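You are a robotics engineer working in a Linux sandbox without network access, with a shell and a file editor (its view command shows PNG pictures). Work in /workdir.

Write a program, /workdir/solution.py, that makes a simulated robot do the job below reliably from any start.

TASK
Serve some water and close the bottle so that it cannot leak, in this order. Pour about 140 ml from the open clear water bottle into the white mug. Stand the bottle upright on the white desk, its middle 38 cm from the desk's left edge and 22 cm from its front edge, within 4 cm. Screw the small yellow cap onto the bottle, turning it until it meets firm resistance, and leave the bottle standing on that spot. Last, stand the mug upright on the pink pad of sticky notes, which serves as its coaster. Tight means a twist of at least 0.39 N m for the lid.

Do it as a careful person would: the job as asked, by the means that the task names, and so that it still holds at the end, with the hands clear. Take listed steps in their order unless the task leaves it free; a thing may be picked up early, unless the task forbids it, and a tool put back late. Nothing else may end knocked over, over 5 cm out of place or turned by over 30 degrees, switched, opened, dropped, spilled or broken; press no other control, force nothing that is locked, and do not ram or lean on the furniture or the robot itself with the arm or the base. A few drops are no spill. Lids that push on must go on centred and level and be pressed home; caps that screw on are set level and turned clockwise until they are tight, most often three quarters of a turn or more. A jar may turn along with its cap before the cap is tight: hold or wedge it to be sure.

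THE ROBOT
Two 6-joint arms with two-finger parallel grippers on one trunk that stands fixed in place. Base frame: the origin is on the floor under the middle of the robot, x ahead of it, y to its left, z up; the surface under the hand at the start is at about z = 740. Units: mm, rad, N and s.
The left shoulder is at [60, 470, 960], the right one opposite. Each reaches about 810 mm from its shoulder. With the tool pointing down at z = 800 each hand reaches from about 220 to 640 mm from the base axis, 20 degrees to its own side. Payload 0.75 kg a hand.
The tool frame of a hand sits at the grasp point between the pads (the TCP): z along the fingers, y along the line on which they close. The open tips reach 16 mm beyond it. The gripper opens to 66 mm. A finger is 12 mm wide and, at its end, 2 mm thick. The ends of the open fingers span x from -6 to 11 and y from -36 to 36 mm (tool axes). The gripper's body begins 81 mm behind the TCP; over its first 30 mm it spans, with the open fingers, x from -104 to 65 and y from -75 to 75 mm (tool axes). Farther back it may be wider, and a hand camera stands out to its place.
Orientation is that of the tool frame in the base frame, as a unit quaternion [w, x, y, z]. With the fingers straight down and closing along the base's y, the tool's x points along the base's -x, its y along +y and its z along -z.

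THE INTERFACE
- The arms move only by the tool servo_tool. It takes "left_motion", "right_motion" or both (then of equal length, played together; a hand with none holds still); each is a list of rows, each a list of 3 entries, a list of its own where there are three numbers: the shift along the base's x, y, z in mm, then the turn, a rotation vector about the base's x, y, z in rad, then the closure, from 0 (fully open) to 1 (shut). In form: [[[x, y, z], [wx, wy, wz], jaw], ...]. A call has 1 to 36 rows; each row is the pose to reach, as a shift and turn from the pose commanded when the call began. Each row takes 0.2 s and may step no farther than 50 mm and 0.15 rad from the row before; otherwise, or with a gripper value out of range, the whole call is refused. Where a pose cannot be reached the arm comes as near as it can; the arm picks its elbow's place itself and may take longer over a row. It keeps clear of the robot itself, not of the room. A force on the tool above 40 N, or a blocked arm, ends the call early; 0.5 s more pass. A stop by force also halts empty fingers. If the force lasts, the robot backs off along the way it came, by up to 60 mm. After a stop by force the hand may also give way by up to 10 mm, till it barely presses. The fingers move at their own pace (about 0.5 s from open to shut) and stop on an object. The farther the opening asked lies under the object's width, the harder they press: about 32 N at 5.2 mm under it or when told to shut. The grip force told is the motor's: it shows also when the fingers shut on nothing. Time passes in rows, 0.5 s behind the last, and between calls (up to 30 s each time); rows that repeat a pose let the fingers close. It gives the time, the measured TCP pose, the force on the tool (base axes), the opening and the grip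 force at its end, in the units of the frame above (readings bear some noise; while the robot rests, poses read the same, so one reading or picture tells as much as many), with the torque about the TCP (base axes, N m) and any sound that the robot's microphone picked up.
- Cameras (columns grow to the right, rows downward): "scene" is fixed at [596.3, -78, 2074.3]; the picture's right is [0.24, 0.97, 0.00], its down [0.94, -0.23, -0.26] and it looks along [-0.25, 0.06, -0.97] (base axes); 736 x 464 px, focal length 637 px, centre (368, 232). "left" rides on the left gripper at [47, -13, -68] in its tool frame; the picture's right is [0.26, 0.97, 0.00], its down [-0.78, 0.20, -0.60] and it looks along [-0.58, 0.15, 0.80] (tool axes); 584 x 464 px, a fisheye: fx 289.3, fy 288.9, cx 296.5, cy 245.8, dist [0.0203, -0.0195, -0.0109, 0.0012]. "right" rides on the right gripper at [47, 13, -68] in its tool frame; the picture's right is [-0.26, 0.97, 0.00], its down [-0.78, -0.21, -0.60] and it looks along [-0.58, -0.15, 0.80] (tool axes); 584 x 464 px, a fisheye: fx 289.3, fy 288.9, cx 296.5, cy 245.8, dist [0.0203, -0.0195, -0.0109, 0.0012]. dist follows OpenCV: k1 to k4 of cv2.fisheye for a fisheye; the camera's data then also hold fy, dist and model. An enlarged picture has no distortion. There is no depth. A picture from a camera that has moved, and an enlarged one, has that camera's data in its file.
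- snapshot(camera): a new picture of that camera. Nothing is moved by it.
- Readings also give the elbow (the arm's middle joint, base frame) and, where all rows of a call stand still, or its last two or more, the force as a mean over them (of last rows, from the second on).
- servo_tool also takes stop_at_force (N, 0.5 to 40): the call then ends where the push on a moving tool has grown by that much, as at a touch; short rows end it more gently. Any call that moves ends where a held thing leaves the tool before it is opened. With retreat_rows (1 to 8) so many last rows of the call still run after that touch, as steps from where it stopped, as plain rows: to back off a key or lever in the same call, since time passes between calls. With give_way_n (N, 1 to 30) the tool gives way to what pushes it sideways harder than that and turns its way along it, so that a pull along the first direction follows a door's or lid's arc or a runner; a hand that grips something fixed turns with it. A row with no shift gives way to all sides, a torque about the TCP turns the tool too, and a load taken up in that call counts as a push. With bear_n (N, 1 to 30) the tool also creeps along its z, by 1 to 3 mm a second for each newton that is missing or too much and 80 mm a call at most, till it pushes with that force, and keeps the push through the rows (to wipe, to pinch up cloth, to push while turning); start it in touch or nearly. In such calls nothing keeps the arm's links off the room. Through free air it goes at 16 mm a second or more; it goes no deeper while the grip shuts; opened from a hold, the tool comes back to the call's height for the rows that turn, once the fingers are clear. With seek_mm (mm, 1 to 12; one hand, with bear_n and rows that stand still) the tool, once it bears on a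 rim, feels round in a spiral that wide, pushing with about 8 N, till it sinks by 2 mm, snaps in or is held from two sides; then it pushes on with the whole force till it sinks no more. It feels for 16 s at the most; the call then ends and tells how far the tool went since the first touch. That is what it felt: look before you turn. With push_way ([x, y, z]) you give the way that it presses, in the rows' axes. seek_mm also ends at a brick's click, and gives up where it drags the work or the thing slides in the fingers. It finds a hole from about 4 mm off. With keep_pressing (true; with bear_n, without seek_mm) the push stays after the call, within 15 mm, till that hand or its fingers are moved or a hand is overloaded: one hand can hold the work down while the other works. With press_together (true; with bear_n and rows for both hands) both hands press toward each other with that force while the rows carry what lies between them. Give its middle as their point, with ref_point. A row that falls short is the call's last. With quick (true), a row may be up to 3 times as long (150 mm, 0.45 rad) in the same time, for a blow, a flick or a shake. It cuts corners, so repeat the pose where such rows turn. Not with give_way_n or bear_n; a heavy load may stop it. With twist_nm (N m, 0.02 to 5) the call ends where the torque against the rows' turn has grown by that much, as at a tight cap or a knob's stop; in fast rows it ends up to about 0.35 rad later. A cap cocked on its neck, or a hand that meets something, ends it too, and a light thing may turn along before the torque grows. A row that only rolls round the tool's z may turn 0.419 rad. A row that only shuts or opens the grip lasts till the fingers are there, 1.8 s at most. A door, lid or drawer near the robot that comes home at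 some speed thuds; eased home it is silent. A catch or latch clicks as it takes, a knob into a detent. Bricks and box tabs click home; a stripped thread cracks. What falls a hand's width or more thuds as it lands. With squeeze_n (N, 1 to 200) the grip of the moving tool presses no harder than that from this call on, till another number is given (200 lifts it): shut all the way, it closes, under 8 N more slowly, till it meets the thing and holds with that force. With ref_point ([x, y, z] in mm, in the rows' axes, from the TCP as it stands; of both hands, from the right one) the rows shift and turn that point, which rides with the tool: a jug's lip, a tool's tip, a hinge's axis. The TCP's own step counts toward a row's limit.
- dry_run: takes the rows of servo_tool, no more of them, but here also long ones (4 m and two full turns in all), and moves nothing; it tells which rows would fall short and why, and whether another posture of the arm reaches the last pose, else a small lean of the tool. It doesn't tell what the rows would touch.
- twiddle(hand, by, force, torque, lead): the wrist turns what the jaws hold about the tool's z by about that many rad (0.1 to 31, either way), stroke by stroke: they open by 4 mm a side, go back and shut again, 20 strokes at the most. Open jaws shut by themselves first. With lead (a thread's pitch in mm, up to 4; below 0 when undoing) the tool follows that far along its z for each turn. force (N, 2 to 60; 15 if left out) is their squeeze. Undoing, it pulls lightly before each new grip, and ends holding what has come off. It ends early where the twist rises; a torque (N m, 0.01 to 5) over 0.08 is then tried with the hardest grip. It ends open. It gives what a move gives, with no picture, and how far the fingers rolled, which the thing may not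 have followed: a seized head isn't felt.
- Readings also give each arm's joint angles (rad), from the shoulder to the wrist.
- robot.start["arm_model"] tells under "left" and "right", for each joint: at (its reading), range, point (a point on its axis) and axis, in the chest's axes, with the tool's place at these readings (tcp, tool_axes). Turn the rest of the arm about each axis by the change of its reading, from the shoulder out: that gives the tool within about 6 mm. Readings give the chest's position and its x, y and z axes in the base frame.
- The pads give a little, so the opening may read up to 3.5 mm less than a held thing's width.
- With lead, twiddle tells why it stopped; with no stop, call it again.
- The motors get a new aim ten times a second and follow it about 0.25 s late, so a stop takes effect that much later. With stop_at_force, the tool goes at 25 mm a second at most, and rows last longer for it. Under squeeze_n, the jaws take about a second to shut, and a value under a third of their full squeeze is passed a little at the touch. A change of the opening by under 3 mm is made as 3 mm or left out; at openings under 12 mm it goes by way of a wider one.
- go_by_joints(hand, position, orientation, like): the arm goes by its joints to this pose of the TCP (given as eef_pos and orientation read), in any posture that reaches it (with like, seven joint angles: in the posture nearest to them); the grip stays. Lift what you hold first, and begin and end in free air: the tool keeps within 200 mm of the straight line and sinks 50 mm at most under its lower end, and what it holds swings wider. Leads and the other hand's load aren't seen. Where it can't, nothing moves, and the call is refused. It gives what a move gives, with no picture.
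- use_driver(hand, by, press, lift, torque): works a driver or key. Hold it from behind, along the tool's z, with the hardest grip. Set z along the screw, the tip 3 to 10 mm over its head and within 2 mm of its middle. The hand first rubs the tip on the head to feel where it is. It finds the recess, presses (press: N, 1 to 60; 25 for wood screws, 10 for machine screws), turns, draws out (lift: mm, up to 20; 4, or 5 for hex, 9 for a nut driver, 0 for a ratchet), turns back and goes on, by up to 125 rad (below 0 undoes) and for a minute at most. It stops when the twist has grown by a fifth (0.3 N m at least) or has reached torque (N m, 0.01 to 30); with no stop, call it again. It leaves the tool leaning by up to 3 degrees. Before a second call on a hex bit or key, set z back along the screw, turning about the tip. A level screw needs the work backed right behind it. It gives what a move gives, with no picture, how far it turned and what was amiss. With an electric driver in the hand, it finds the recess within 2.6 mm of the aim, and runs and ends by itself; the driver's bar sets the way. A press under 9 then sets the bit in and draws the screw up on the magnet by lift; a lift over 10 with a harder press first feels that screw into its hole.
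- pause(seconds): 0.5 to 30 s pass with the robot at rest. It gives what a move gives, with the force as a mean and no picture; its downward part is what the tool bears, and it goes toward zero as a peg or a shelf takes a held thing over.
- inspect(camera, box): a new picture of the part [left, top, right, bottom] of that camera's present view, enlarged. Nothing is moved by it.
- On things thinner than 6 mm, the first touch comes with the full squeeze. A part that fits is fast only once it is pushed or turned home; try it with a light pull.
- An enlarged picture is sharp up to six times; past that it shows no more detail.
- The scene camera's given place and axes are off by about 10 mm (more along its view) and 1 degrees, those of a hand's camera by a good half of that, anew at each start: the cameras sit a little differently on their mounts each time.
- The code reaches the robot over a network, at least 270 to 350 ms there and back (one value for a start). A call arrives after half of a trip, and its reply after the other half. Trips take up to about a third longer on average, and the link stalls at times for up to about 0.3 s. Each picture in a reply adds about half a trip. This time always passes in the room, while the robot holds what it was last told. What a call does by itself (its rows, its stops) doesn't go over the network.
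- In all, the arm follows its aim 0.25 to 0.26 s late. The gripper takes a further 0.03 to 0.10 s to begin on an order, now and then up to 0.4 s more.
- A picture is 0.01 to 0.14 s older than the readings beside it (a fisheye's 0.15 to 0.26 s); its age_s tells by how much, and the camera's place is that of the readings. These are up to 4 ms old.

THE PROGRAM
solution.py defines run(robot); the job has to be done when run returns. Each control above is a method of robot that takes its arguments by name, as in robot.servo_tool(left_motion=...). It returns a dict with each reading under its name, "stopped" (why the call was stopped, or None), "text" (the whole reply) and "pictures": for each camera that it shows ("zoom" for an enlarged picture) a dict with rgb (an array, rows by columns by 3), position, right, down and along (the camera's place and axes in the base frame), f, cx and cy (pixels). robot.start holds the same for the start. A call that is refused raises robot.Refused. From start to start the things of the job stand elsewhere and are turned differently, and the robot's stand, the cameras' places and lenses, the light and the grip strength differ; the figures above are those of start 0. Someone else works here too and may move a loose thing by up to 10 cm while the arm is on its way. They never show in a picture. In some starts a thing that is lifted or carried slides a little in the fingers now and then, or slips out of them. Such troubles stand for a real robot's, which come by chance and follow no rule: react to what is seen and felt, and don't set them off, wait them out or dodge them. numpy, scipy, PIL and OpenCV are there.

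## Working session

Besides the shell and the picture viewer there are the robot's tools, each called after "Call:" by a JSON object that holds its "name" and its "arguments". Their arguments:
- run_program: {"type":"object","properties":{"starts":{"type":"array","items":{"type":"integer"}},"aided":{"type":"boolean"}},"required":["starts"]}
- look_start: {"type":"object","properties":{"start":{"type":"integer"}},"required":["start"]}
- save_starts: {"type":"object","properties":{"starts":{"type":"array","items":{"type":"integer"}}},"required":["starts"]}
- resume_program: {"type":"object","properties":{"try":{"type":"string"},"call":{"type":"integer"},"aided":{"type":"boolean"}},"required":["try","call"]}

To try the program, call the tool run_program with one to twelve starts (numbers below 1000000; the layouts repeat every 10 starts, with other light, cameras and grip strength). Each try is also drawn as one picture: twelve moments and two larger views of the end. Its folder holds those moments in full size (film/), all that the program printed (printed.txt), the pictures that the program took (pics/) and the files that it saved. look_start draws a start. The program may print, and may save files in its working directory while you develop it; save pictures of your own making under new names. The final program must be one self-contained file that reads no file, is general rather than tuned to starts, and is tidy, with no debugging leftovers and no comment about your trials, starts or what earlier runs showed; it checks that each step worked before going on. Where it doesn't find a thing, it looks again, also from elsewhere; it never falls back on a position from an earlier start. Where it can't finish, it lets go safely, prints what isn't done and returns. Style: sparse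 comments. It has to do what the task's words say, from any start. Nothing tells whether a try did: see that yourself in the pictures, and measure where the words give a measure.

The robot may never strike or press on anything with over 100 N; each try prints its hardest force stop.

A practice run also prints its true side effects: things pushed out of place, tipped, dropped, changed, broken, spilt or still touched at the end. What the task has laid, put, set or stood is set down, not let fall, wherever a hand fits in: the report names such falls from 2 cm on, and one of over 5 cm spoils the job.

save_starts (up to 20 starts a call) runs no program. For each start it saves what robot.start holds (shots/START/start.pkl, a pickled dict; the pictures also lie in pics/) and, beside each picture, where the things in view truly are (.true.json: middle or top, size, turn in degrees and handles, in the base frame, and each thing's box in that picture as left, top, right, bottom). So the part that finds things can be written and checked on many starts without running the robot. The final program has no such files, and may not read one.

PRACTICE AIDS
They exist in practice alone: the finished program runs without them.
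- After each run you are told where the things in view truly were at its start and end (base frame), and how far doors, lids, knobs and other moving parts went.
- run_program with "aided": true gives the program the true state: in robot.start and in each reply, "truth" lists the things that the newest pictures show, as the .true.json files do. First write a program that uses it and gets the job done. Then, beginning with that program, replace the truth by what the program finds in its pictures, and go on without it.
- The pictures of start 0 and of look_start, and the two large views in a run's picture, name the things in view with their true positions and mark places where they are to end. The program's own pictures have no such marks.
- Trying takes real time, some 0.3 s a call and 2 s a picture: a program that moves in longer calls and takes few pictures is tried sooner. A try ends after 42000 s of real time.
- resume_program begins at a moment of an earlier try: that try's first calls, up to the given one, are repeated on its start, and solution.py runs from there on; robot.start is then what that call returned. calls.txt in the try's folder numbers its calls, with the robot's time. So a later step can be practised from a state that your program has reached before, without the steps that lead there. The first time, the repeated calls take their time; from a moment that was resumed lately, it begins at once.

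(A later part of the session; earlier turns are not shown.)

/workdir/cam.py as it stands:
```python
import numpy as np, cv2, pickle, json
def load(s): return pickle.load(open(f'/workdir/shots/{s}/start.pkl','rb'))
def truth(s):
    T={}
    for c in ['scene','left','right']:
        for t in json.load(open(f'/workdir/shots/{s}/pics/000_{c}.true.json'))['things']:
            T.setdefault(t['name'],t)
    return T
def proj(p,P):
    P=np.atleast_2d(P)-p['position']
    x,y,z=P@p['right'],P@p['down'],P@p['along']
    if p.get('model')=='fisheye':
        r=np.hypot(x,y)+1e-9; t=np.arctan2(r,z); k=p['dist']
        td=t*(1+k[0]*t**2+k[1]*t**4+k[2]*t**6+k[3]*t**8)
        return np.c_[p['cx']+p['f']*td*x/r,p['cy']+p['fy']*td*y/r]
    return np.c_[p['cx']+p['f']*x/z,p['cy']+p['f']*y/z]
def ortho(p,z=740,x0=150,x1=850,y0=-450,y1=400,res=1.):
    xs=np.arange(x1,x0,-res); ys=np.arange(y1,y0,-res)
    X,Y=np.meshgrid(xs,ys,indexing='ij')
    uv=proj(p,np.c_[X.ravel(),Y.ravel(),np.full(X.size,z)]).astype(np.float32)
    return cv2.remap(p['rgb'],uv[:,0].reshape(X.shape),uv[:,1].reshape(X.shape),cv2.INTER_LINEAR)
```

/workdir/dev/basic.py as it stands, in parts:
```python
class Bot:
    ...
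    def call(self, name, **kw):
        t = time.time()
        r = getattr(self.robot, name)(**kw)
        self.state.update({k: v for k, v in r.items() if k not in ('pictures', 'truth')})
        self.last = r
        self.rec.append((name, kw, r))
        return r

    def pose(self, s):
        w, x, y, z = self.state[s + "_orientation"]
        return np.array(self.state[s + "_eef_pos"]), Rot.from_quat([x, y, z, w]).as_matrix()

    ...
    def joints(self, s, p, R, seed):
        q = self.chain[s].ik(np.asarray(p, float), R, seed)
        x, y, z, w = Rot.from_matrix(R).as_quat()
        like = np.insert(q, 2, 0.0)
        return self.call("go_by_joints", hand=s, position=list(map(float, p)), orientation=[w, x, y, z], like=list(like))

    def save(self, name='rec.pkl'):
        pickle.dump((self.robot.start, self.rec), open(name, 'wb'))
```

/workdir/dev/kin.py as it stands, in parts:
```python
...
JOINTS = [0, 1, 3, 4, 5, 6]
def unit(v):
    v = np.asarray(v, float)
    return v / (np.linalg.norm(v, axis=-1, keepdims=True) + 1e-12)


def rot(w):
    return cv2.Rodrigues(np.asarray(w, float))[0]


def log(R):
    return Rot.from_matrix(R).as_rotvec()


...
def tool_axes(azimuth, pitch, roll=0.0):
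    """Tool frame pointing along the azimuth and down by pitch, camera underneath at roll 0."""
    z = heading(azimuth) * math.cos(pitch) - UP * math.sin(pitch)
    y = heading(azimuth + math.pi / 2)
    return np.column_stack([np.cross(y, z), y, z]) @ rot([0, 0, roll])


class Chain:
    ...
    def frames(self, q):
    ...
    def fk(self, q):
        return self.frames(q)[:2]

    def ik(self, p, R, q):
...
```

View /workdir/runs/003_start0/film.png

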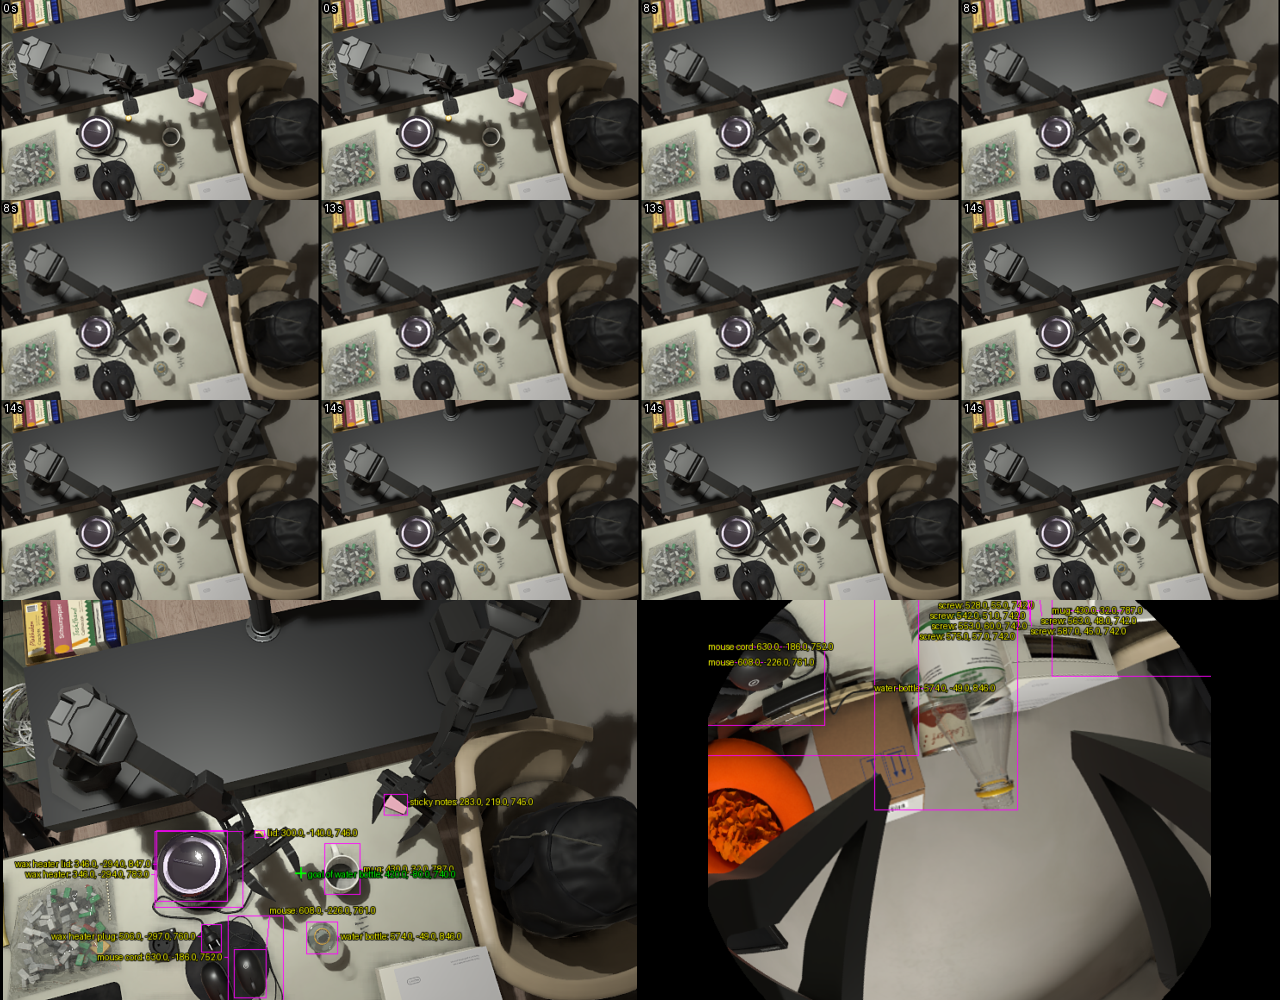

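```bash
cd /workdir/runs/003_start0; python3 -c "
import pickle
s,rec=pickle.load(open('rec.pkl','rb'))
for n,k,r in rec:
    print(n,list(r.keys())[-6:],list(r['pictures']), len(r.get('truth',[])), any('box' in t for t in r.get('truth',[])), [list(p.keys()) for p in r['pictures'].values()][:1])
print(rec[6][2]['truth'][:3])
from PIL import Image
W=Image.new('RGB',(584*3,464+584))
for i,n in enumerate(['008_right','011_left','003_zoom']): W.paste(Image.open(f'pics/{n}.png'),(i*584,0))
for i,n in enumerate(['009_zoom','012_zoom','004_zoom']): W.paste(Image.open(f'pics/{n}.png').rotate(180),(i*584,464))
W.save('/tmp/a.png')
"; cat pics/009_zoom.json
```

```text
servo_tool ['right_elbow', "left joints allow a turn about the tool's z of", 'chest position', 'chest axes', 'truth', 'pictures'] [] 9 False []
snapshot ['stopped', 'text', 'taken', 'truth', 'pictures'] ['left'] 9 False [['position', 'right', 'down', 'along', 'f', 'cx', 'cy', 'fy', 'dist', 'model', 'age_s', 'rgb']]
inspect ['stopped', 'text', '3.87 times; it has an f, cx and cy of its own', 'truth', 'pictures'] ['zoom'] 9 False [['position', 'right', 'down', 'along', 'f', 'cx', 'cy', 'age_s', 'rgb']]
inspect ['stopped', 'text', '2.97 times; it has an f, cx and cy of its own', 'truth', 'pictures'] ['zoom'] 9 False [['position', 'right', 'down', 'along', 'f', 'cx', 'cy', 'age_s', 'rgb']]
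dry_run ['stopped', 'text', 'right hand would fall short', 'truth', 'pictures'] [] 9 False []
go_by_joints ['right_joint angles', 'right_elbow', 'chest position', 'chest axes', 'truth', 'pictures'] [] 16 False []
snapshot ['stopped', 'text', 'taken', 'truth', 'pictures'] ['right'] 16 False [['position', 'right', 'down', 'along', 'f', 'cx', 'cy', 'fy', 'dist', 'model', 'age_s', 'rgb']]
inspect ['stopped', 'text', '0.98 times; it has an f, cx and cy of its own', 'truth', 'pictures'] ['zoom'] 16 False [['position', 'right', 'down', 'along', 'f', 'cx', 'cy', 'age_s', 'rgb']]
go_by_joints ['right_joint angles', 'right_elbow', 'chest position', 'chest axes', 'truth', 'pictures'] [] 16 False []
snapshot ['stopped', 'text', 'taken', 'truth', 'pictures'] ['left'] 16 False [['position', 'right', 'down', 'along', 'f', 'cx', 'cy', 'fy', 'dist', 'model', 'age_s', 'rgb']]
inspect ['stopped', 'text', '0.98 times; it has an f, cx and cy of its own', 'truth', 'pictures'] ['zoom'] 16 False [['position', 'right', 'down', 'along', 'f', 'cx', 'cy', 'age_s', 'rgb']]
snapshot ['stopped', 'text', 'taken', 'truth', 'pictures'] ['scene'] 16 False [['position', 'right', 'down', 'along', 'f', 'cx', 'cy', 'age_s', 'rgb']]
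[{'name': 'water bottle', 'centre': [574.0, -49.0, 846.0], 'size': [64.0, 64.0, 213.0], 'yaw': 119.0, 'tilt': 0, 'foot_top_z': [740.0, 953.0]}, {'name': 'mug', 'centre': [430.0, 32.0, 787.0], 'size': [116.0, 78.0, 95.0], 'yaw': -179.0, 'tilt': 0, 'foot_top_z': [740.0, 835.0], 'handles': [[377.0, 31.0, 795.0]]}, {'name': 'white desk top', 'top': [580.0, -550.0, 740.0], 'size': [1640.0, 720.0], 'yaw': -90.0}]
{"position": [369.5, -117.7, 904.6], "right": [-0.284, 0.9267, 0.2461], "down": [-0.1887, -0.3057, 0.9333], "along": [0.9401, 0.2186, 0.2617], "f": 283.6, "cx": 285.1, "cy": 327.3, "age_s": 0.191}
```

View /tmp/a.png

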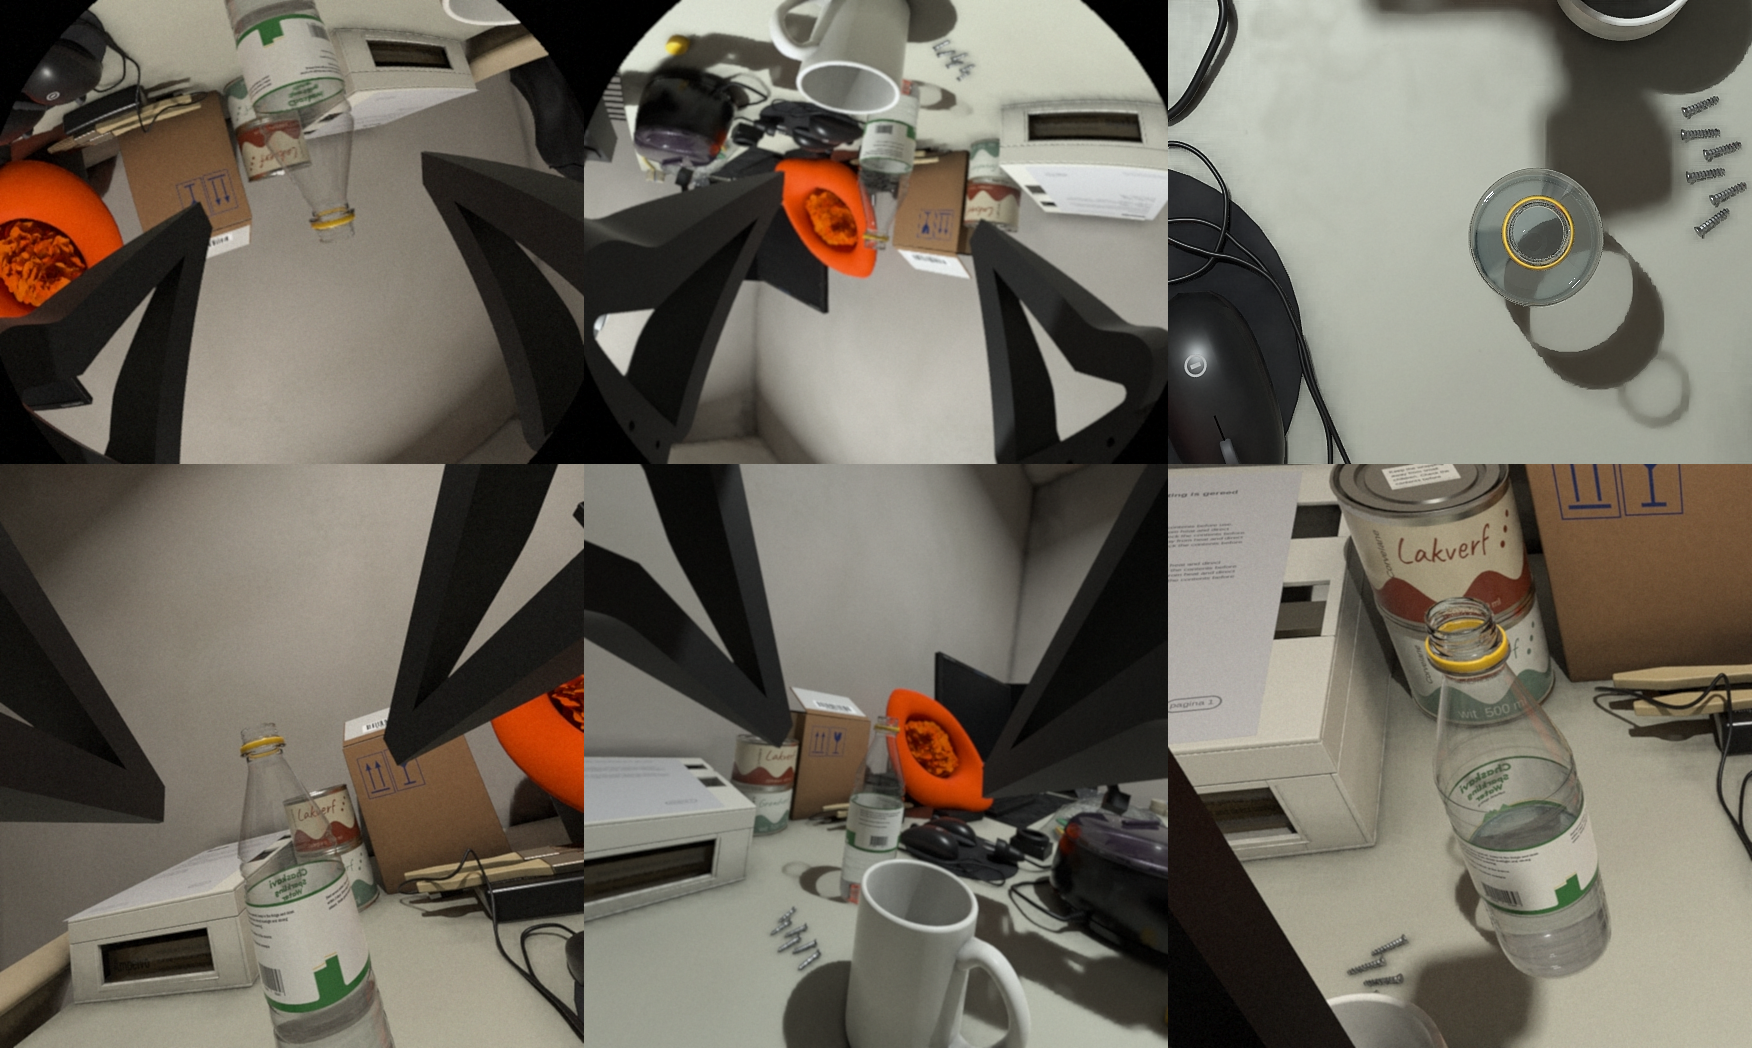

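```bash
cd /workdir; cat > dev/e2.py <<'E'

def run(robot):
    b = Bot(robot)
    D = math.radians
    rng = np.random.default_rng(1)
    try:
        park = {'left': ([250, 420, 1120], tool_axes(0, D(90))), 'right': ([300, -600, 1120], tool_axes(0, D(90)))}
        for s in park:
            b.joints(s, *park[s], b.q(s))
        b.call('snapshot', camera='scene')
        for s, sg in (('right', -1), ('left', 1)):
            c = b.chain[s]
            n = 0
            while n < 30:
                p = np.array([rng.uniform(280, 520), rng.uniform(-250, 50) if s == 'right' else rng.uniform(-30, 250), rng.uniform(1030, 1130)])
                az = math.atan2(*(p - c.shoulder)[[1, 0]])
                pitch = rng.choice([D(90), rng.uniform(D(30), D(90))], p=[.3, .7])
                roll = rng.uniform(-1.5, 1.5) if n % 3 else rng.uniform(-2.8, 2.8)
                R = tool_axes(az + rng.uniform(-.7, .7), pitch, roll)
                q = c.ik(p, R, [0.9, 0.2, 1.4, 0, 1.0, 0])
                if q is None or q[2] < 0.5 or abs(q[3]) > 1.6:
                    continue
                try:
                    b.joints(s, p, R, q)
                except robot.Refused as e:
                    print('refused', e)
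                    continue
                b.call('pause', seconds=0.5)
                b.call('snapshot', camera=s)
                n += 1
            b.joints(s, *park[s], [0.5, 0, 1.4, 0, 1.5, 0])
    finally:
        b.save()
E
cat dev/kin.py dev/basic.py dev/e2.py > solution.py
```

```text
(no output)
```

Call:
{"name": "run_program", "arguments": {"starts": [0,13,25], "aided": true}}

```text
start 0: the program ran to its end; ended at 267 s after 185 calls; force stops 0; side effects: none; picture: runs/004_start0/film.png
truly, at the start (base frame, mm): water bottle middle [574.0, -49.0, 846.0], turned 119.0 degrees; mug middle [430.0, 32.0, 787.0], turned -179.0 degrees; white desk top top [580.0, -550.0, 740.0], turned -90.0 degrees; sticky notes middle [283.0, 219.0, 745.0], turned 142.0 degrees; wax heater lid middle [346.0, -294.0, 847.0], turned -90.0 degrees; lid middle [300.0, -140.0, 746.0], turned -90.0 degrees; wax heater middle [346.0, -294.0, 783.0], turned -90.0 degrees; heater dial middle [312.0, -382.0, 786.0], turned to 0.0 degrees (shut 0.0, open 240.0); wax heater cord middle [431.0, -308.0, 747.0]
truly, at the end (base frame, mm): water bottle middle [574.0, -49.0, 846.0], turned 119.0 degrees; mug middle [430.0, 32.0, 787.0], turned -179.0 degrees; white desk top top [580.0, -550.0, 740.0], turned -90.0 degrees; sticky notes middle [283.0, 219.0, 745.0], turned 142.0 degrees; bag of terminals middle [397.0, -636.0, 787.0], turned -90.0 degrees; heater dial middle [312.0, -382.0, 786.0], turned to 0.0 degrees (shut 0.0, open 240.0); wax heater lid middle [346.0, -294.0, 847.0], turned -90.0 degrees; clear zip bag middle [377.0, -842.0, 749.0], its own corners [[275.0, -768.0, 744.0], [263.0, -887.0, 741.0], [468.0, -931.0, 740.0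], [479.0, -814.0, 779.0]], 74% lying open
truly, parts that move: heater dial turns from 0 (shut) to 240 (open) degrees: 0 at the start, 0 to 0 on the way, 0 at the end; carton flap turns from 0 (shut) to 170 (open) degrees: 26.9 at the start, 26.9 to 26.9 on the way, 26.9 at the end

start 13: the program ran to its end; ended at 259 s after 185 calls; force stops 0; side effects: none; picture: runs/004_start13/film.png
truly, at the start (base frame, mm): water bottle middle [596.0, -137.0, 846.0], turned -10.0 degrees; mug middle [346.0, 20.0, 787.0], turned -109.0 degrees; sticky notes middle [448.0, 153.0, 745.0], turned 92.0 degrees; wax heater lid middle [346.0, -344.0, 847.0], turned -90.0 degrees; lid middle [300.0, -190.0, 746.0], turned -90.0 degrees; wax heater middle [346.0, -344.0, 783.0], turned -90.0 degrees; heater dial middle [312.0, -432.0, 786.0], turned to 0.0 degrees (shut 0.0, open 240.0); wax heater cord middle [431.0, -358.0, 747.0]; wax heater plug middle [507.0, -347.0, 760.0], turned -72.0 degrees
truly, at the end (base frame, mm): water bottle middle [596.0, -137.0, 846.0], turned -10.0 degrees; mug middle [346.0, 20.0, 787.0], turned -109.0 degrees; white desk top top [580.0, -600.0, 740.0], turned -90.0 degrees; sticky notes middle [448.0, 153.0, 745.0], turned 92.0 degrees; bag of terminals middle [397.0, -686.0, 787.0], turned -90.0 degrees; heater dial middle [312.0, -432.0, 786.0], turned to 0.0 degrees (shut 0.0, open 240.0); wax heater lid middle [346.0, -344.0, 847.0], turned -90.0 degrees; wax heater middle [346.0, -344.0, 783.0], turned -90.0 degrees
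truly, parts that move: heater dial turns from 0 (shut) to 240 (open) degrees: 0 at the start, 0 to 0 on the way, 0 at the end; carton flap turns from 0 (shut) to 170 (open) degrees: 26.9 at the start, 26.9 to 26.9 on the way, 26.9 at the end

start 25: the program ran to its end; ended at 252 s after 185 calls; force stops 0; side effects: none; picture: runs/004_start25/film.png
truly, at the start (base frame, mm): water bottle middle [582.0, -73.0, 846.0], turned -170.0 degrees; mug middle [396.0, 21.0, 787.0], turned -11.0 degrees; white desk top top [580.0, -550.0, 740.0], turned -90.0 degrees; sticky notes middle [416.0, 201.0, 745.0], turned -176.0 degrees; wax heater lid middle [346.0, -294.0, 847.0], turned -90.0 degrees; lid middle [300.0, -140.0, 746.0], turned -90.0 degrees; wax heater middle [346.0, -294.0, 783.0], turned -90.0 degrees; heater dial middle [312.0, -382.0, 786.0], turned to 0.0 degrees (shut 0.0, open 240.0); wax heater cord middle [431.0, -308.0, 747.0]
truly, at the end (base frame, mm): water bottle middle [582.0, -73.0, 846.0], turned -170.0 degrees; mug middle [396.0, 21.0, 787.0], turned -11.0 degrees; white desk top top [580.0, -550.0, 740.0], turned -90.0 degrees; sticky notes middle [416.0, 201.0, 745.0], turned -176.0 degrees; bag of terminals middle [397.0, -636.0, 787.0], turned -90.0 degrees; heater dial middle [312.0, -382.0, 786.0], turned to 0.0 degrees (shut 0.0, open 240.0); wax heater lid middle [346.0, -294.0, 847.0], turned -90.0 degrees; clear zip bag middle [377.0, -842.0, 749.0], its own corners [[275.0, -768.0, 744.0], [263.0, -887.0, 741.0], [468.0, -931.0, 740.0], [480.0, -814.0, 779.0]], 74% lying open
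truly, parts that move: heater dial turns from 0 (shut) to 240 (open) degrees: 0 at the start, 0 to 0 on the way, 0 at the end; carton flap turns from 0 (shut) to 170 (open) degrees: 26.9 at the start, 26.9 to 26.9 on the way, 26.9 at the end
```

```bash
cd /workdir; cat > dev/sfm.py <<'E'
"""Development only: true hand-camera poses from natural features, anchored on the true places."""
import sys; sys.path.insert(0,'/workdir/dev'); sys.path.insert(0,'/workdir')
from kin import *
from cam import proj
import scipy.sparse as sp, scipy.sparse.linalg as spl
np.set_printoptions(precision=2,suppress=True,linewidth=170)
def rays(p,uv):
    uv=np.atleast_2d(uv).astype(float)
    x=(uv[:,0]-p['cx'])/p['f']; y=(uv[:,1]-p['cy'])/p.get('fy',p['f'])
    if p.get('model')!='fisheye': return unit(np.c_[x,y,np.ones_like(x)])
    td=np.hypot(x,y)+1e-12; t=td.copy(); k=p['dist']
    for _ in range(8): t=td/(1+k[0]*t**2+k[1]*t**4+k[2]*t**6+k[3]*t**8)
    return np.c_[np.sin(t)*x/td,np.sin(t)*y/td,np.cos(t)]
def axes(p): return Rot.from_matrix(np.column_stack([p['right'],p['down'],p['along']])).as_matrix()
def views(run):
    start,rec=pickle.load(open(f'/workdir/runs/{run}/rec.pkl','rb'))
    st=dict(start); V=[]
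    for n,kw,r in rec:
        st.update(r)
        if n=='snapshot' and kw['camera']!='scene':
            s=kw['camera']; w,x,y,z=st[s+'_orientation']
            V.append(dict(side=s,pic=r['pictures'][s],q=np.array(st[s+'_joint angles'])[JOINTS],p=np.array(st[s+'_eef_pos']),R=Rot.from_quat([x,y,z,w]).as_matrix(),f=st[s+'_contact_force'],tq=st[s+'_torque']))
    return start,V
sift=cv2.SIFT_create(1500,contrastThreshold=0.02)
def feats(p,mask=None):
    g=cv2.cvtColor(p['rgb'],cv2.COLOR_RGB2GRAY)
    k,d=sift.detectAndCompute(g,mask)
    d=np.sqrt(d/d.sum(1,keepdims=True))
    return rays(p,np.array([a.pt for a in k])-0.25),d.astype(np.float32)
def blobs(p,kind):
    hsv=cv2.cvtColor(cv2.GaussianBlur(p['rgb'],(0,0),0.8),cv2.COLOR_RGB2HSV)
    H,S,V=[hsv[...,i].astype(int) for i in range(3)]
    m=((H>17)&(H<35)&(S>100)&(V>70)) if kind=='y' else (((H>150)|(H<3))&(S>25)&(S<130)&(V>80))
    n,l,st,c=cv2.connectedComponentsWithStats(m.astype(np.uint8))
    return [(rays(p,np.argwhere(l==i)[:,::-1]),st[i]) for i in range(1,n) if st[i,4]>20]
def solve(run):
    start,V=views(run)
    T={t['name']:t for t in start['truth']}
    masks={}
    for s in ('left','right'):
        G=np.array([v['pic']['rgb'].mean(2) for v in V if v['side']==s])
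        m=(np.percentile(G,80,axis=0)>95).astype(np.uint8)
        masks[s]=cv2.erode(m,np.ones((7,7)))
    F=[feats(v['pic'],masks[v['side']]) for v in V]
    Rs=np.array([axes(v['pic']) for v in V]); Cs=np.array([v['pic']['position'] for v in V]); R0=Rs.copy(); C0=Cs.copy()
    par={}
    def find(a):
        while par.setdefault(a,a)!=a: par[a]=par[par[a]]; a=par[a]
        return a
    for i in range(len(V)):
        for j in range(i):
            S=F[i][1]@F[j][1].T; b=S.argmax(1); s=np.partition(S,-2,axis=1)[:,-2:]
            ok=(np.sqrt(np.maximum(2-2*s[:,1],0))<0.75*np.sqrt(np.maximum(2-2*s[:,0],0)))&(S.argmax(0)[b]==np.arange(len(b)))
            a=np.nonzero(ok)[0]; b=b[a]
            if len(a)<18: continue
            ra,rb=F[i][0][a],F[j][0][b]
            E,inl=cv2.findEssentialMat(ra[:,:2]/ra[:,2:],rb[:,:2]/rb[:,2:],np.eye(3),cv2.RANSAC,0.999,0.004)
            if inl is None or inl.sum()<15: continue
            for x,y in zip(a[inl[:,0]>0],b[inl[:,0]>0]): par[find((i,x))]=find((j,y))
    tr={}
    for k in list(par): tr.setdefault(find(k),[]).append(k)
    tr=[t for t in tr.values() if len(t)>=3 and len({a for a,_ in t})==len(t)]
    X=[];ob=[];fixed=[];desc=[]
    for t in tr:
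        d=np.array([Rs[i]@F[i][0][x] for i,x in t]); o=Cs[[i for i,_ in t]]
        A=np.eye(3)-d[:,:,None]*d[:,None,:]
        if np.linalg.eigvalsh(A.sum(0))[0]<0.01*len(t): continue
        P=np.linalg.solve(A.sum(0),np.einsum('nij,nj->i',A,o))
        if (np.einsum('ni,ni->n',unit(P-o),d)<0.99).any() or P[2]>1100: continue
        ob+=[(i,len(X),F[i][0][x],1.0) for i,x in t]; X.append(P); fixed.append(0); desc.append([F[i][1][x] for i,x in t])
    for name,kind,z,area in (('lid','y',747,(700,1500)),('sticky notes','p',749,(5200,7500))):
        P=np.array(T[name]['centre']); P[2]=z
        for i,v in enumerate(V):
            for r,st in blobs(v['pic'],kind):
                d=r@Rs[i].T
                if (d[:,2]>-0.35).any(): continue
                Q=Cs[i]+d*((z-Cs[i][2])/d[:,2:]); hull=cv2.convexHull(Q[:,:2].astype(np.float32)); M=cv2.moments(hull)
                if not area[0]<M['m00']<area[1]: continue
                c=np.array([M['m10']/M['m00'],M['m01']/M['m00'],z])
                if np.linalg.norm(c-P)<60: ob.append((i,len(X),Rs[i].T@unit(c-Cs[i]),1.0))
        X.append(P); fixed.append(1); desc.append([])
    X=np.array(X); fixed=np.array(fixed)
    ci=np.array([o[0] for o in ob]); pi=np.array([o[1] for o in ob]); ry=np.array([o[2] for o in ob])
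    B1=unit(np.cross(ry,[0,1,0])); B=np.stack([B1,np.cross(ry,B1)],1); nc=len(V)
    X0=X.copy()
    for it in range(30):
        D=X[pi]-Cs[ci]; L=np.linalg.norm(D,axis=1); u=D/L[:,None]
        Bw=np.einsum('nij,nkj->nki',Rs[ci],B); e=np.einsum('nki,ni->nk',Bw,u)
        sig=0.0025; c=max(1.5,20*0.7**it); w=1/np.sqrt(1+(np.linalg.norm(e,axis=1)/sig/c)**2)/sig
        JX=(Bw-e[:,:,None]*u[:,None,:])/L[:,None,None]; JR=np.cross(Bw,u[:,None,:])
        vals=np.concatenate([JR,-JX,JX],2)*w[:,None,None]
        cols=np.concatenate([ci[:,None]*6+np.arange(6),nc*6+pi[:,None]*3+np.arange(3)],1)
        J=sp.csr_matrix((vals.ravel(),(np.repeat(np.arange(2*len(ci)),9),np.repeat(cols,2,0).ravel())),shape=(2*len(ci),nc*6+3*len(X)))
        pw=np.r_[np.tile([1/.3]*3+[1/100.]*3,nc),np.repeat(np.where(fixed,10,1e-3),3)]**2
        pe=np.r_[np.c_[Rot.from_matrix(Rs@R0.transpose(0,2,1)).as_rotvec(),Cs-C0].ravel(),np.where(fixed[:,None],X-X0,0).ravel()]
        # the desk is level: points close to its plane pull to it
        H=(J.T@J+sp.diags(pw)).tolil(); g=J.T@(e*w[:,None]).ravel()+pw*pe
        dx=-spl.spsolve(H.tocsc(),g,permc_spec='MMD_AT_PLUS_A')
        dc=dx[:nc*6].reshape(-1,6); Rs=Rot.from_rotvec(dc[:,:3]).as_matrix()@Rs; Cs=Cs+dc[:,3:]; X=X+dx[nc*6:].reshape(-1,3)
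    err=np.linalg.norm(e,axis=1)
    print(run,'pts',len(X),'obs',len(ci),'med err px',np.median(err)*289,'anchors',(fixed[pi]==1).sum(),np.median(err[fixed[pi]==1])*289)
    for i,v in enumerate(V): v.update(Rt=Rs[i],Ct=Cs[i],Rc=R0[i],Cc=C0[i],n=int(((ci==i)&(err<0.006)).sum()))
    good=np.array([np.median(err[pi==k])<0.004 for k in range(len(X))])
    pickle.dump((start,V,X,desc,good),open(f'/workdir/dev/sfm_{run}.pkl','wb'))
if __name__=='__main__':
    for r in sys.argv[1:]: solve(r)
E
time python3 dev/sfm.py 004_start0 004_start13 004_start25
```

```text
004_start0 pts 902 obs 6847 med err px 0.48344605455691514 anchors 54 0.33193729144501427
004_start13 pts 842 obs 6254 med err px 0.47651494328053734 anchors 40 0.40639430986717656
004_start25 pts 1038 obs 7269 med err px 0.48542712726468945 anchors 67 0.43407744915001
real	2m55.760s
user	4m42.692s
sys	0m3.591s
```

```bash
cd /workdir; cat > dev/fit1.py <<'E'
from sfm import *
def grav(c,q):
    p,R,ax,pt=c.frames(q)
    coms=[((pt[1]+pt[2])/2,0.8,2),((pt[2]+pt[4])/2,0.75,3),(pt[4]+R[:,2]*70,0.85,6)]
    t=np.zeros(6)
    for x,m,n in coms:
        t[:n]+=np.einsum('ij,ij->i',ax[:n],np.cross(x-pt[:n],[0,0,-9.8*m]))/1000
    return t
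for run in ['004_start0','004_start13','004_start25']:
    start,V,X,desc,good=pickle.load(open(f'/workdir/dev/sfm_{run}.pkl','rb'))
    for s in ('right','left'):
        c=Chain(start,s); W=[v for v in V if v['side']==s and v['n']>30]
        E=np.array([np.r_[np.degrees(log(v['Rt']@v['Rc'].T)),v['Ct']-v['Cc']] for v in W])
        Et=np.array([np.r_[np.degrees(v['R'].T@log(v['Rt']@v['Rc'].T)),v['R'].T@(v['Ct']+v['Rt']@v['Rc'].T@(v['p']-v['Cc'])-v['p'])] for v in W])
        print(run,s,len(W),'base: mean',E.mean(0),'sd',E.std(0),'\n    tool(tcp): mean',Et.mean(0),'sd',Et.std(0))
        G=[grav(c,v['q']) for v in W]
        def res(x,mode):
            out=[]
            for v,g in zip(W,G):
                p0,R0=c.fk(v['q'])
                dq=x[:6]+(x[18:24]*g if mode>0 else 0)+(x[24:30]*np.tanh(g/0.05) if mode>1 else 0)
                p,R=c.fk(v['q']+np.radians(dq))
                Rm=R0.T@v['Rc']; tm=R0.T@(v['Cc']-p0)
                Rg=rot(np.radians(x[12:15]))
                Rp=Rg@R@rot(np.radians(x[6:9]))@Rm; Cp=Rg@(p+R@(tm+x[9:12])-[400,0,745])+[400,0,745]+x[15:18]
                out.append(np.r_[np.degrees(log(v['Rt']@Rp.T))/0.2,(v['Ct']-Cp)/1.5])
            return np.r_[np.ravel(out),x/np.r_[[3]*6,[1]*3,[6]*3,[2,2,.2],[3]*3,[3]*6,[2]*6]]
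        for mode in range(3):
            r=least_squares(res,np.zeros(30),args=(mode,),loss='soft_l1')
            e=r.fun[:-30].reshape(-1,6)*([.2]*3+[1.5]*3); x=r.x
            print('  mode',mode,'rms',np.sqrt((e**2).mean(0)),'off',x[:6],'mount',x[6:12],'gauge',x[12:18])
            if mode: print('         comp',x[18:24],'lash',x[24:30])
E
cd dev; time python3 fit1.py
```

```text
004_start0 right 24 base: mean [-1.    1.56 -0.98 10.48 -2.81 -5.05] sd [0.99 0.62 0.76 4.04 8.37 3.12] 
    tool(tcp): mean [  0.84   0.9    1.14  -7.35 -10.23   7.84] sd [1.63 0.87 0.3  5.43 4.37 1.81]
  mode 0 rms [0.09 0.09 0.06 0.82 0.67 0.61] off [-0.36  0.04 -0.22  0.83  2.66  0.59] mount [  1.21  -0.29   0.13 -10.02  -4.87   7.29] gauge [ 0.34 -0.27  0.1   7.19  0.33 -0.34]
  mode 1 rms [0.08 0.1  0.06 0.8  0.67 0.6 ] off [-0.37  0.04 -0.11  0.84  2.71  0.59] mount [  1.19  -0.29   0.13 -10.02  -4.85   7.03] gauge [ 0.3  -0.27  0.11  7.17  0.18 -0.89]
         comp [ 0.   -0.   -0.03 -0.22 -0.24 -0.01] lash [0. 0. 0. 0. 0. 0.]
  mode 2 rms [0.08 0.1  0.06 0.8  0.67 0.6 ] off [-0.37  0.03 -0.08  0.84  2.71  0.59] mount [  1.19  -0.28   0.13 -10.02  -4.85   7.03] gauge [ 0.3  -0.27  0.11  7.18  0.19 -0.88]
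         comp [ 0.   -0.   -0.03 -0.09 -0.23 -0.01] lash [-0.    0.01 -0.04 -0.03 -0.   -0.06]
004_start0 left 29 base: mean [ 3.1  -2.77 -2.87 -1.05 -5.3  -0.52] sd [0.54 0.69 0.54 2.28 2.46 3.21] 
    tool(tcp): mean [-1.27  0.06  3.96 -2.97 -2.01  1.12] sd [1.63 2.26 1.21 2.23 3.29 3.09]
  mode 0 rms [0.06 0.09 0.06 0.6  0.63 0.84] off [ 1.03 -0.36  0.21 -3.27  0.42 -2.03] mount [ 0.12 -0.3   0.18 -2.11 -0.08  2.28] gauge [ 0.39 -0.2   0.02  0.84 -3.26 -1.07]
  mode 1 rms [0.06 0.09 0.06 0.61 0.64 0.83] off [ 1.03 -0.44  0.76 -3.29  0.42 -2.03] mount [ 0.11 -0.3   0.18 -2.08 -0.05  2.14] gauge [ 0.38 -0.18  0.03  0.83 -3.55 -1.3 ]
         comp [-0.    0.01 -0.14 -0.04 -0.02  0.01] lash [0. 0. 0. 0. 0. 0.]
  mode 2 rms [0.05 0.08 0.06 0.61 0.65 0.84] off [ 1.02 -0.31  0.46 -3.29  0.43 -2.04] mount [ 0.12 -0.3   0.18 -2.08 -0.06  2.17] gauge [ 0.39 -0.18  0.03  0.82 -3.5  -1.34]
         comp [ 0.    0.01 -0.11 -0.19  0.23  0.01] lash [-0.   -0.14  0.2   0.03 -0.07  0.12]
004_start13 right 20 base: mean [-1.42  0.3   1.58  5.33  2.93  5.37] sd [0.49 0.63 0.33 2.72 1.15 1.54] 
    tool(tcp): mean [ 0.32  0.57 -1.91 -5.83  2.02 -2.62] sd [1.   0.5  0.19 2.33 3.27 2.12]
  mode 0 rms [0.12 0.1  0.09 0.89 0.88 0.93] off [-0.1  -0.11  0.04 -0.53  0.68 -1.84] mount [ 0.08 -0.18 -0.26 -3.11  2.53 -1.67] gauge [-0.24  0.88 -0.09 -0.8   2.94  1.71]
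  mode 1 rms [0.11 0.1  0.09 0.9  0.87 0.91] off [-0.1  -0.34  0.26 -0.53  0.65 -1.84] mount [ 0.09 -0.18 -0.26 -3.01  2.51 -1.66] gauge [-0.25  0.89 -0.09 -0.69  3.19  1.54]
         comp [ 0.    0.02 -0.04 -0.15  0.12 -0.01] lash [0. 0. 0. 0. 0. 0.]
  mode 2 rms [0.11 0.1  0.09 0.89 0.88 0.9 ] off [-0.09 -0.25  0.17 -0.54  0.65 -1.83] mount [ 0.09 -0.19 -0.26 -3.02  2.5  -1.64] gauge [-0.24  0.9  -0.09 -0.68  3.22  1.55]
         comp [-0.    0.03 -0.03 -0.64  0.01 -0.01] lash [-0.   -0.11  0.07  0.1   0.03 -0.08]
004_start13 left 29 base: mean [-2.81  0.56 -0.02  3.23  7.02  7.43] sd [0.27 0.5  0.66 5.04 4.7  2.58] 
    tool(tcp): mean [ 0.87 -0.99 -0.6   0.42  7.39 -9.45] sd [1.77 1.75 0.79 2.51 2.22 2.29]
  mode 0 rms [0.13 0.1  0.14 1.37 1.18 0.72] off [-0.11 -0.47  0.5   1.6  -1.82 -0.28] mount [-0.22 -0.15 -0.08  1.2   6.08 -9.06] gauge [-0.6   0.81  0.03 -1.76  1.05 -0.46]
  mode 1 rms [0.11 0.09 0.14 1.38 1.2  0.69] off [-0.1  -0.57  1.72  1.55 -1.82 -0.28] mount [-0.24 -0.16 -0.08  1.26  6.14 -9.34] gauge [-0.65  0.82  0.04 -1.6   0.43 -0.5 ]
         comp [ 0.    0.01 -0.3   0.06 -0.07  0.  ] lash [0. 0. 0. 0. 0. 0.]
  mode 2 rms [0.11 0.09 0.14 1.38 1.2  0.68] off [-0.1  -0.39  1.27  1.56 -1.82 -0.27] mount [-0.24 -0.16 -0.08  1.26  6.14 -9.36] gauge [-0.66  0.82  0.04 -1.55  0.4  -0.48]
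         comp [-0.    0.01 -0.32  0.33 -0.03  0.  ] lash [-0.   -0.17  0.54 -0.05 -0.    0.03]
004_start25 right 25 base: mean [ 1.63  0.89 -1.85 -1.5   6.67 -4.11] sd [0.32 0.59 0.18 4.32 3.88 3.63] 
    tool(tcp): mean [-0.58 -0.37  2.38 -3.73  4.02  6.8 ] sd [0.67 0.73 0.46 3.8  2.77 1.03]
  mode 0 rms [0.05 0.07 0.07 0.62 0.58 0.92] off [-0.49  0.06 -0.61  1.37  0.01  1.48] mount [-0.12 -0.02  0.08 -3.91  2.27 11.6 ] gauge [-0.04 -0.21 -0.08 -4.56 -0.77  1.33]
  mode 1 rms [0.05 0.07 0.07 0.63 0.58 0.91] off [-0.49 -0.02 -0.06  1.37 -0.04  1.48] mount [-0.12 -0.02  0.09 -3.86  2.25 11.6 ] gauge [-0.04 -0.21 -0.08 -4.42 -0.61  1.35]
         comp [-0.    0.01 -0.13 -0.01  0.21 -0.02] lash [0. 0. 0. 0. 0. 0.]
  mode 2 rms [0.05 0.06 0.07 0.64 0.58 0.91] off [-0.49 -0.01 -0.05  1.37 -0.04  1.48] mount [-0.12 -0.02  0.09 -3.85  2.25 11.6 ] gauge [-0.04 -0.21 -0.08 -4.42 -0.58  1.37]
         comp [ 0.    0.01 -0.13  0.28  0.24 -0.02] lash [ 0.   -0.01 -0.02 -0.06 -0.01 -0.16]
004_start25 left 29 base: mean [-0.01 -0.39  0.53 -0.68 -1.58 -7.86] sd [0.33 0.34 0.17 2.39 2.23 1.52] 
    tool(tcp): mean [-0.04 -0.35 -0.48 -1.69 -0.15  7.38] sd [0.36 0.41 0.18 1.92 2.72 1.29]
  mode 0 rms [0.12 0.08 0.07 0.76 0.59 0.86] off [ 0.11 -0.2   1.22  0.12 -0.47  0.81] mount [ 0.3  -0.28 -0.09 -3.1   0.54  5.68] gauge [ 0.08 -1.05 -0.13  5.39  0.51  2.48]
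  mode 1 rms [0.09 0.09 0.07 0.77 0.59 0.83] off [ 0.11 -0.39  1.31  0.09 -0.38  0.79] mount [ 0.27 -0.29 -0.09 -3.05  0.6   5.26] gauge [ 0.11 -0.95 -0.12  5.03  0.31  1.09]
         comp [-0.    0.01 -0.02 -0.47 -0.5  -0.02] lash [0. 0. 0. 0. 0. 0.]
  mode 2 rms [0.09 0.09 0.07 0.77 0.59 0.83] off [ 0.1  -0.28  0.92  0.09 -0.38  0.79] mount [ 0.28 -0.29 -0.09 -3.05  0.6   5.27] gauge [ 0.11 -0.94 -0.12  5.02  0.32  1.06]
         comp [-0.    0.01 -0.03 -0.51 -0.37 -0.02] lash [-0.   -0.12  0.4   0.01 -0.03 -0.2 ]
real	0m55.814s
user	0m55.310s
sys	0m0.257s
```

```bash
cd /workdir; cat > dev/fit2.py <<'E'
from sfm import *
ims=[]
for run in ['004_start0','004_start13','004_start25']:
    start,V,X,desc,good=pickle.load(open(f'/workdir/dev/sfm_{run}.pkl','rb'))
    row=[]
    for s in ('right','left'):
        c=Chain(start,s); W=[v for v in V if v['side']==s and v['n']>30]
        def res(x):
            out=[]
            for v in W:
                p0,R0=c.fk(v['q']); p,R=c.fk(v['q']+np.radians(x[:6]))
                Rm=R0.T@v['Rc']; tm=R0.T@(v['Cc']-p0); Rg=rot(np.radians(x[12:15]))
                Rp=Rg@R@rot(np.radians(x[6:9]))@Rm; Cp=Rg@(p+R@(tm+x[9:12])-[400,0,745])+[400,0,745]+x[15:18]
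                out.append(np.r_[np.degrees(log(v['Rt']@Rp.T))/0.1,(v['Ct']-Cp)/1.])
            return np.r_[np.ravel(out),x/np.r_[[3]*6,[.6]*3,[8]*3,[2,2,.2],[3]*3]]
        x=least_squares(res,np.zeros(18),loss='soft_l1').x
        v=W[0]; Rm=v['R'].T@v['Rc']; tm=v['R'].T@(v['Cc']-v['p'])
        print(s,'nominal',tm,np.std([v['R'].T@(v['Cc']-v['p']) for v in W],0),x[6:12])
        Rm=rot(np.radians(x[6:9]))@Rm; tm=tm+x[9:12]
        med=np.percentile([v['pic']['rgb'] for v in W],75,axis=0).astype(np.uint8)
        p=dict(v['pic'],position=tm,right=Rm[:,0],down=Rm[:,1],along=Rm[:,2],rgb=med)
        for sg in (-1,1):
            xs=np.arange(-25,25,.2); zs=np.arange(-35,25,.2); Z,XX=np.meshgrid(zs,xs)
            uv=proj(p,np.c_[XX.ravel(),np.full(XX.size,33.*sg),Z.ravel()]).astype(np.float32)
            im=cv2.remap(med,uv[:,0].reshape(Z.shape),uv[:,1].reshape(Z.shape),cv2.INTER_CUBIC)
            im=(255*(im/255.)**0.5).astype(np.uint8)
            cv2.line(im,(0,125),(300,125),(255,0,0));cv2.line(im,(175,0),(175,250),(255,0,0));cv2.line(im,(255,0),(255,250),(0,0,255))
            row.append(im)
    ims.append(np.hstack(row))
cv2.imwrite('/tmp/a.png',np.vstack(ims)[...,::-1])
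E
cd dev; time python3 fit2.py
```

```text
right nominal [ 48.63  12.4  -67.42] [0.16 0.13 0.18] [  1.21  -0.29   0.05 -10.02  -4.92   7.3 ]
left nominal [ 48.53 -11.53 -68.2 ] [0.15 0.16 0.16] [ 0.12 -0.3   0.06 -2.14 -0.17  2.25]
right nominal [ 48.82  12.33 -67.23] [0.14 0.17 0.14] [ 0.09 -0.19 -0.09 -3.16  2.63 -1.71]
left nominal [ 48.71 -11.44 -68.31] [0.14 0.15 0.13] [-0.22 -0.16 -0.02  1.2   6.09 -9.16]
right nominal [ 49.13  12.33 -67.51] [0.17 0.17 0.16] [-0.12 -0.02  0.04 -3.89  2.25 11.74]
left nominal [ 48.79 -11.74 -67.9 ] [0.17 0.16 0.17] [ 0.31 -0.26 -0.03 -3.13  0.56  5.86]
real	0m16.970s
user	0m16.487s
sys	0m0.367s
```

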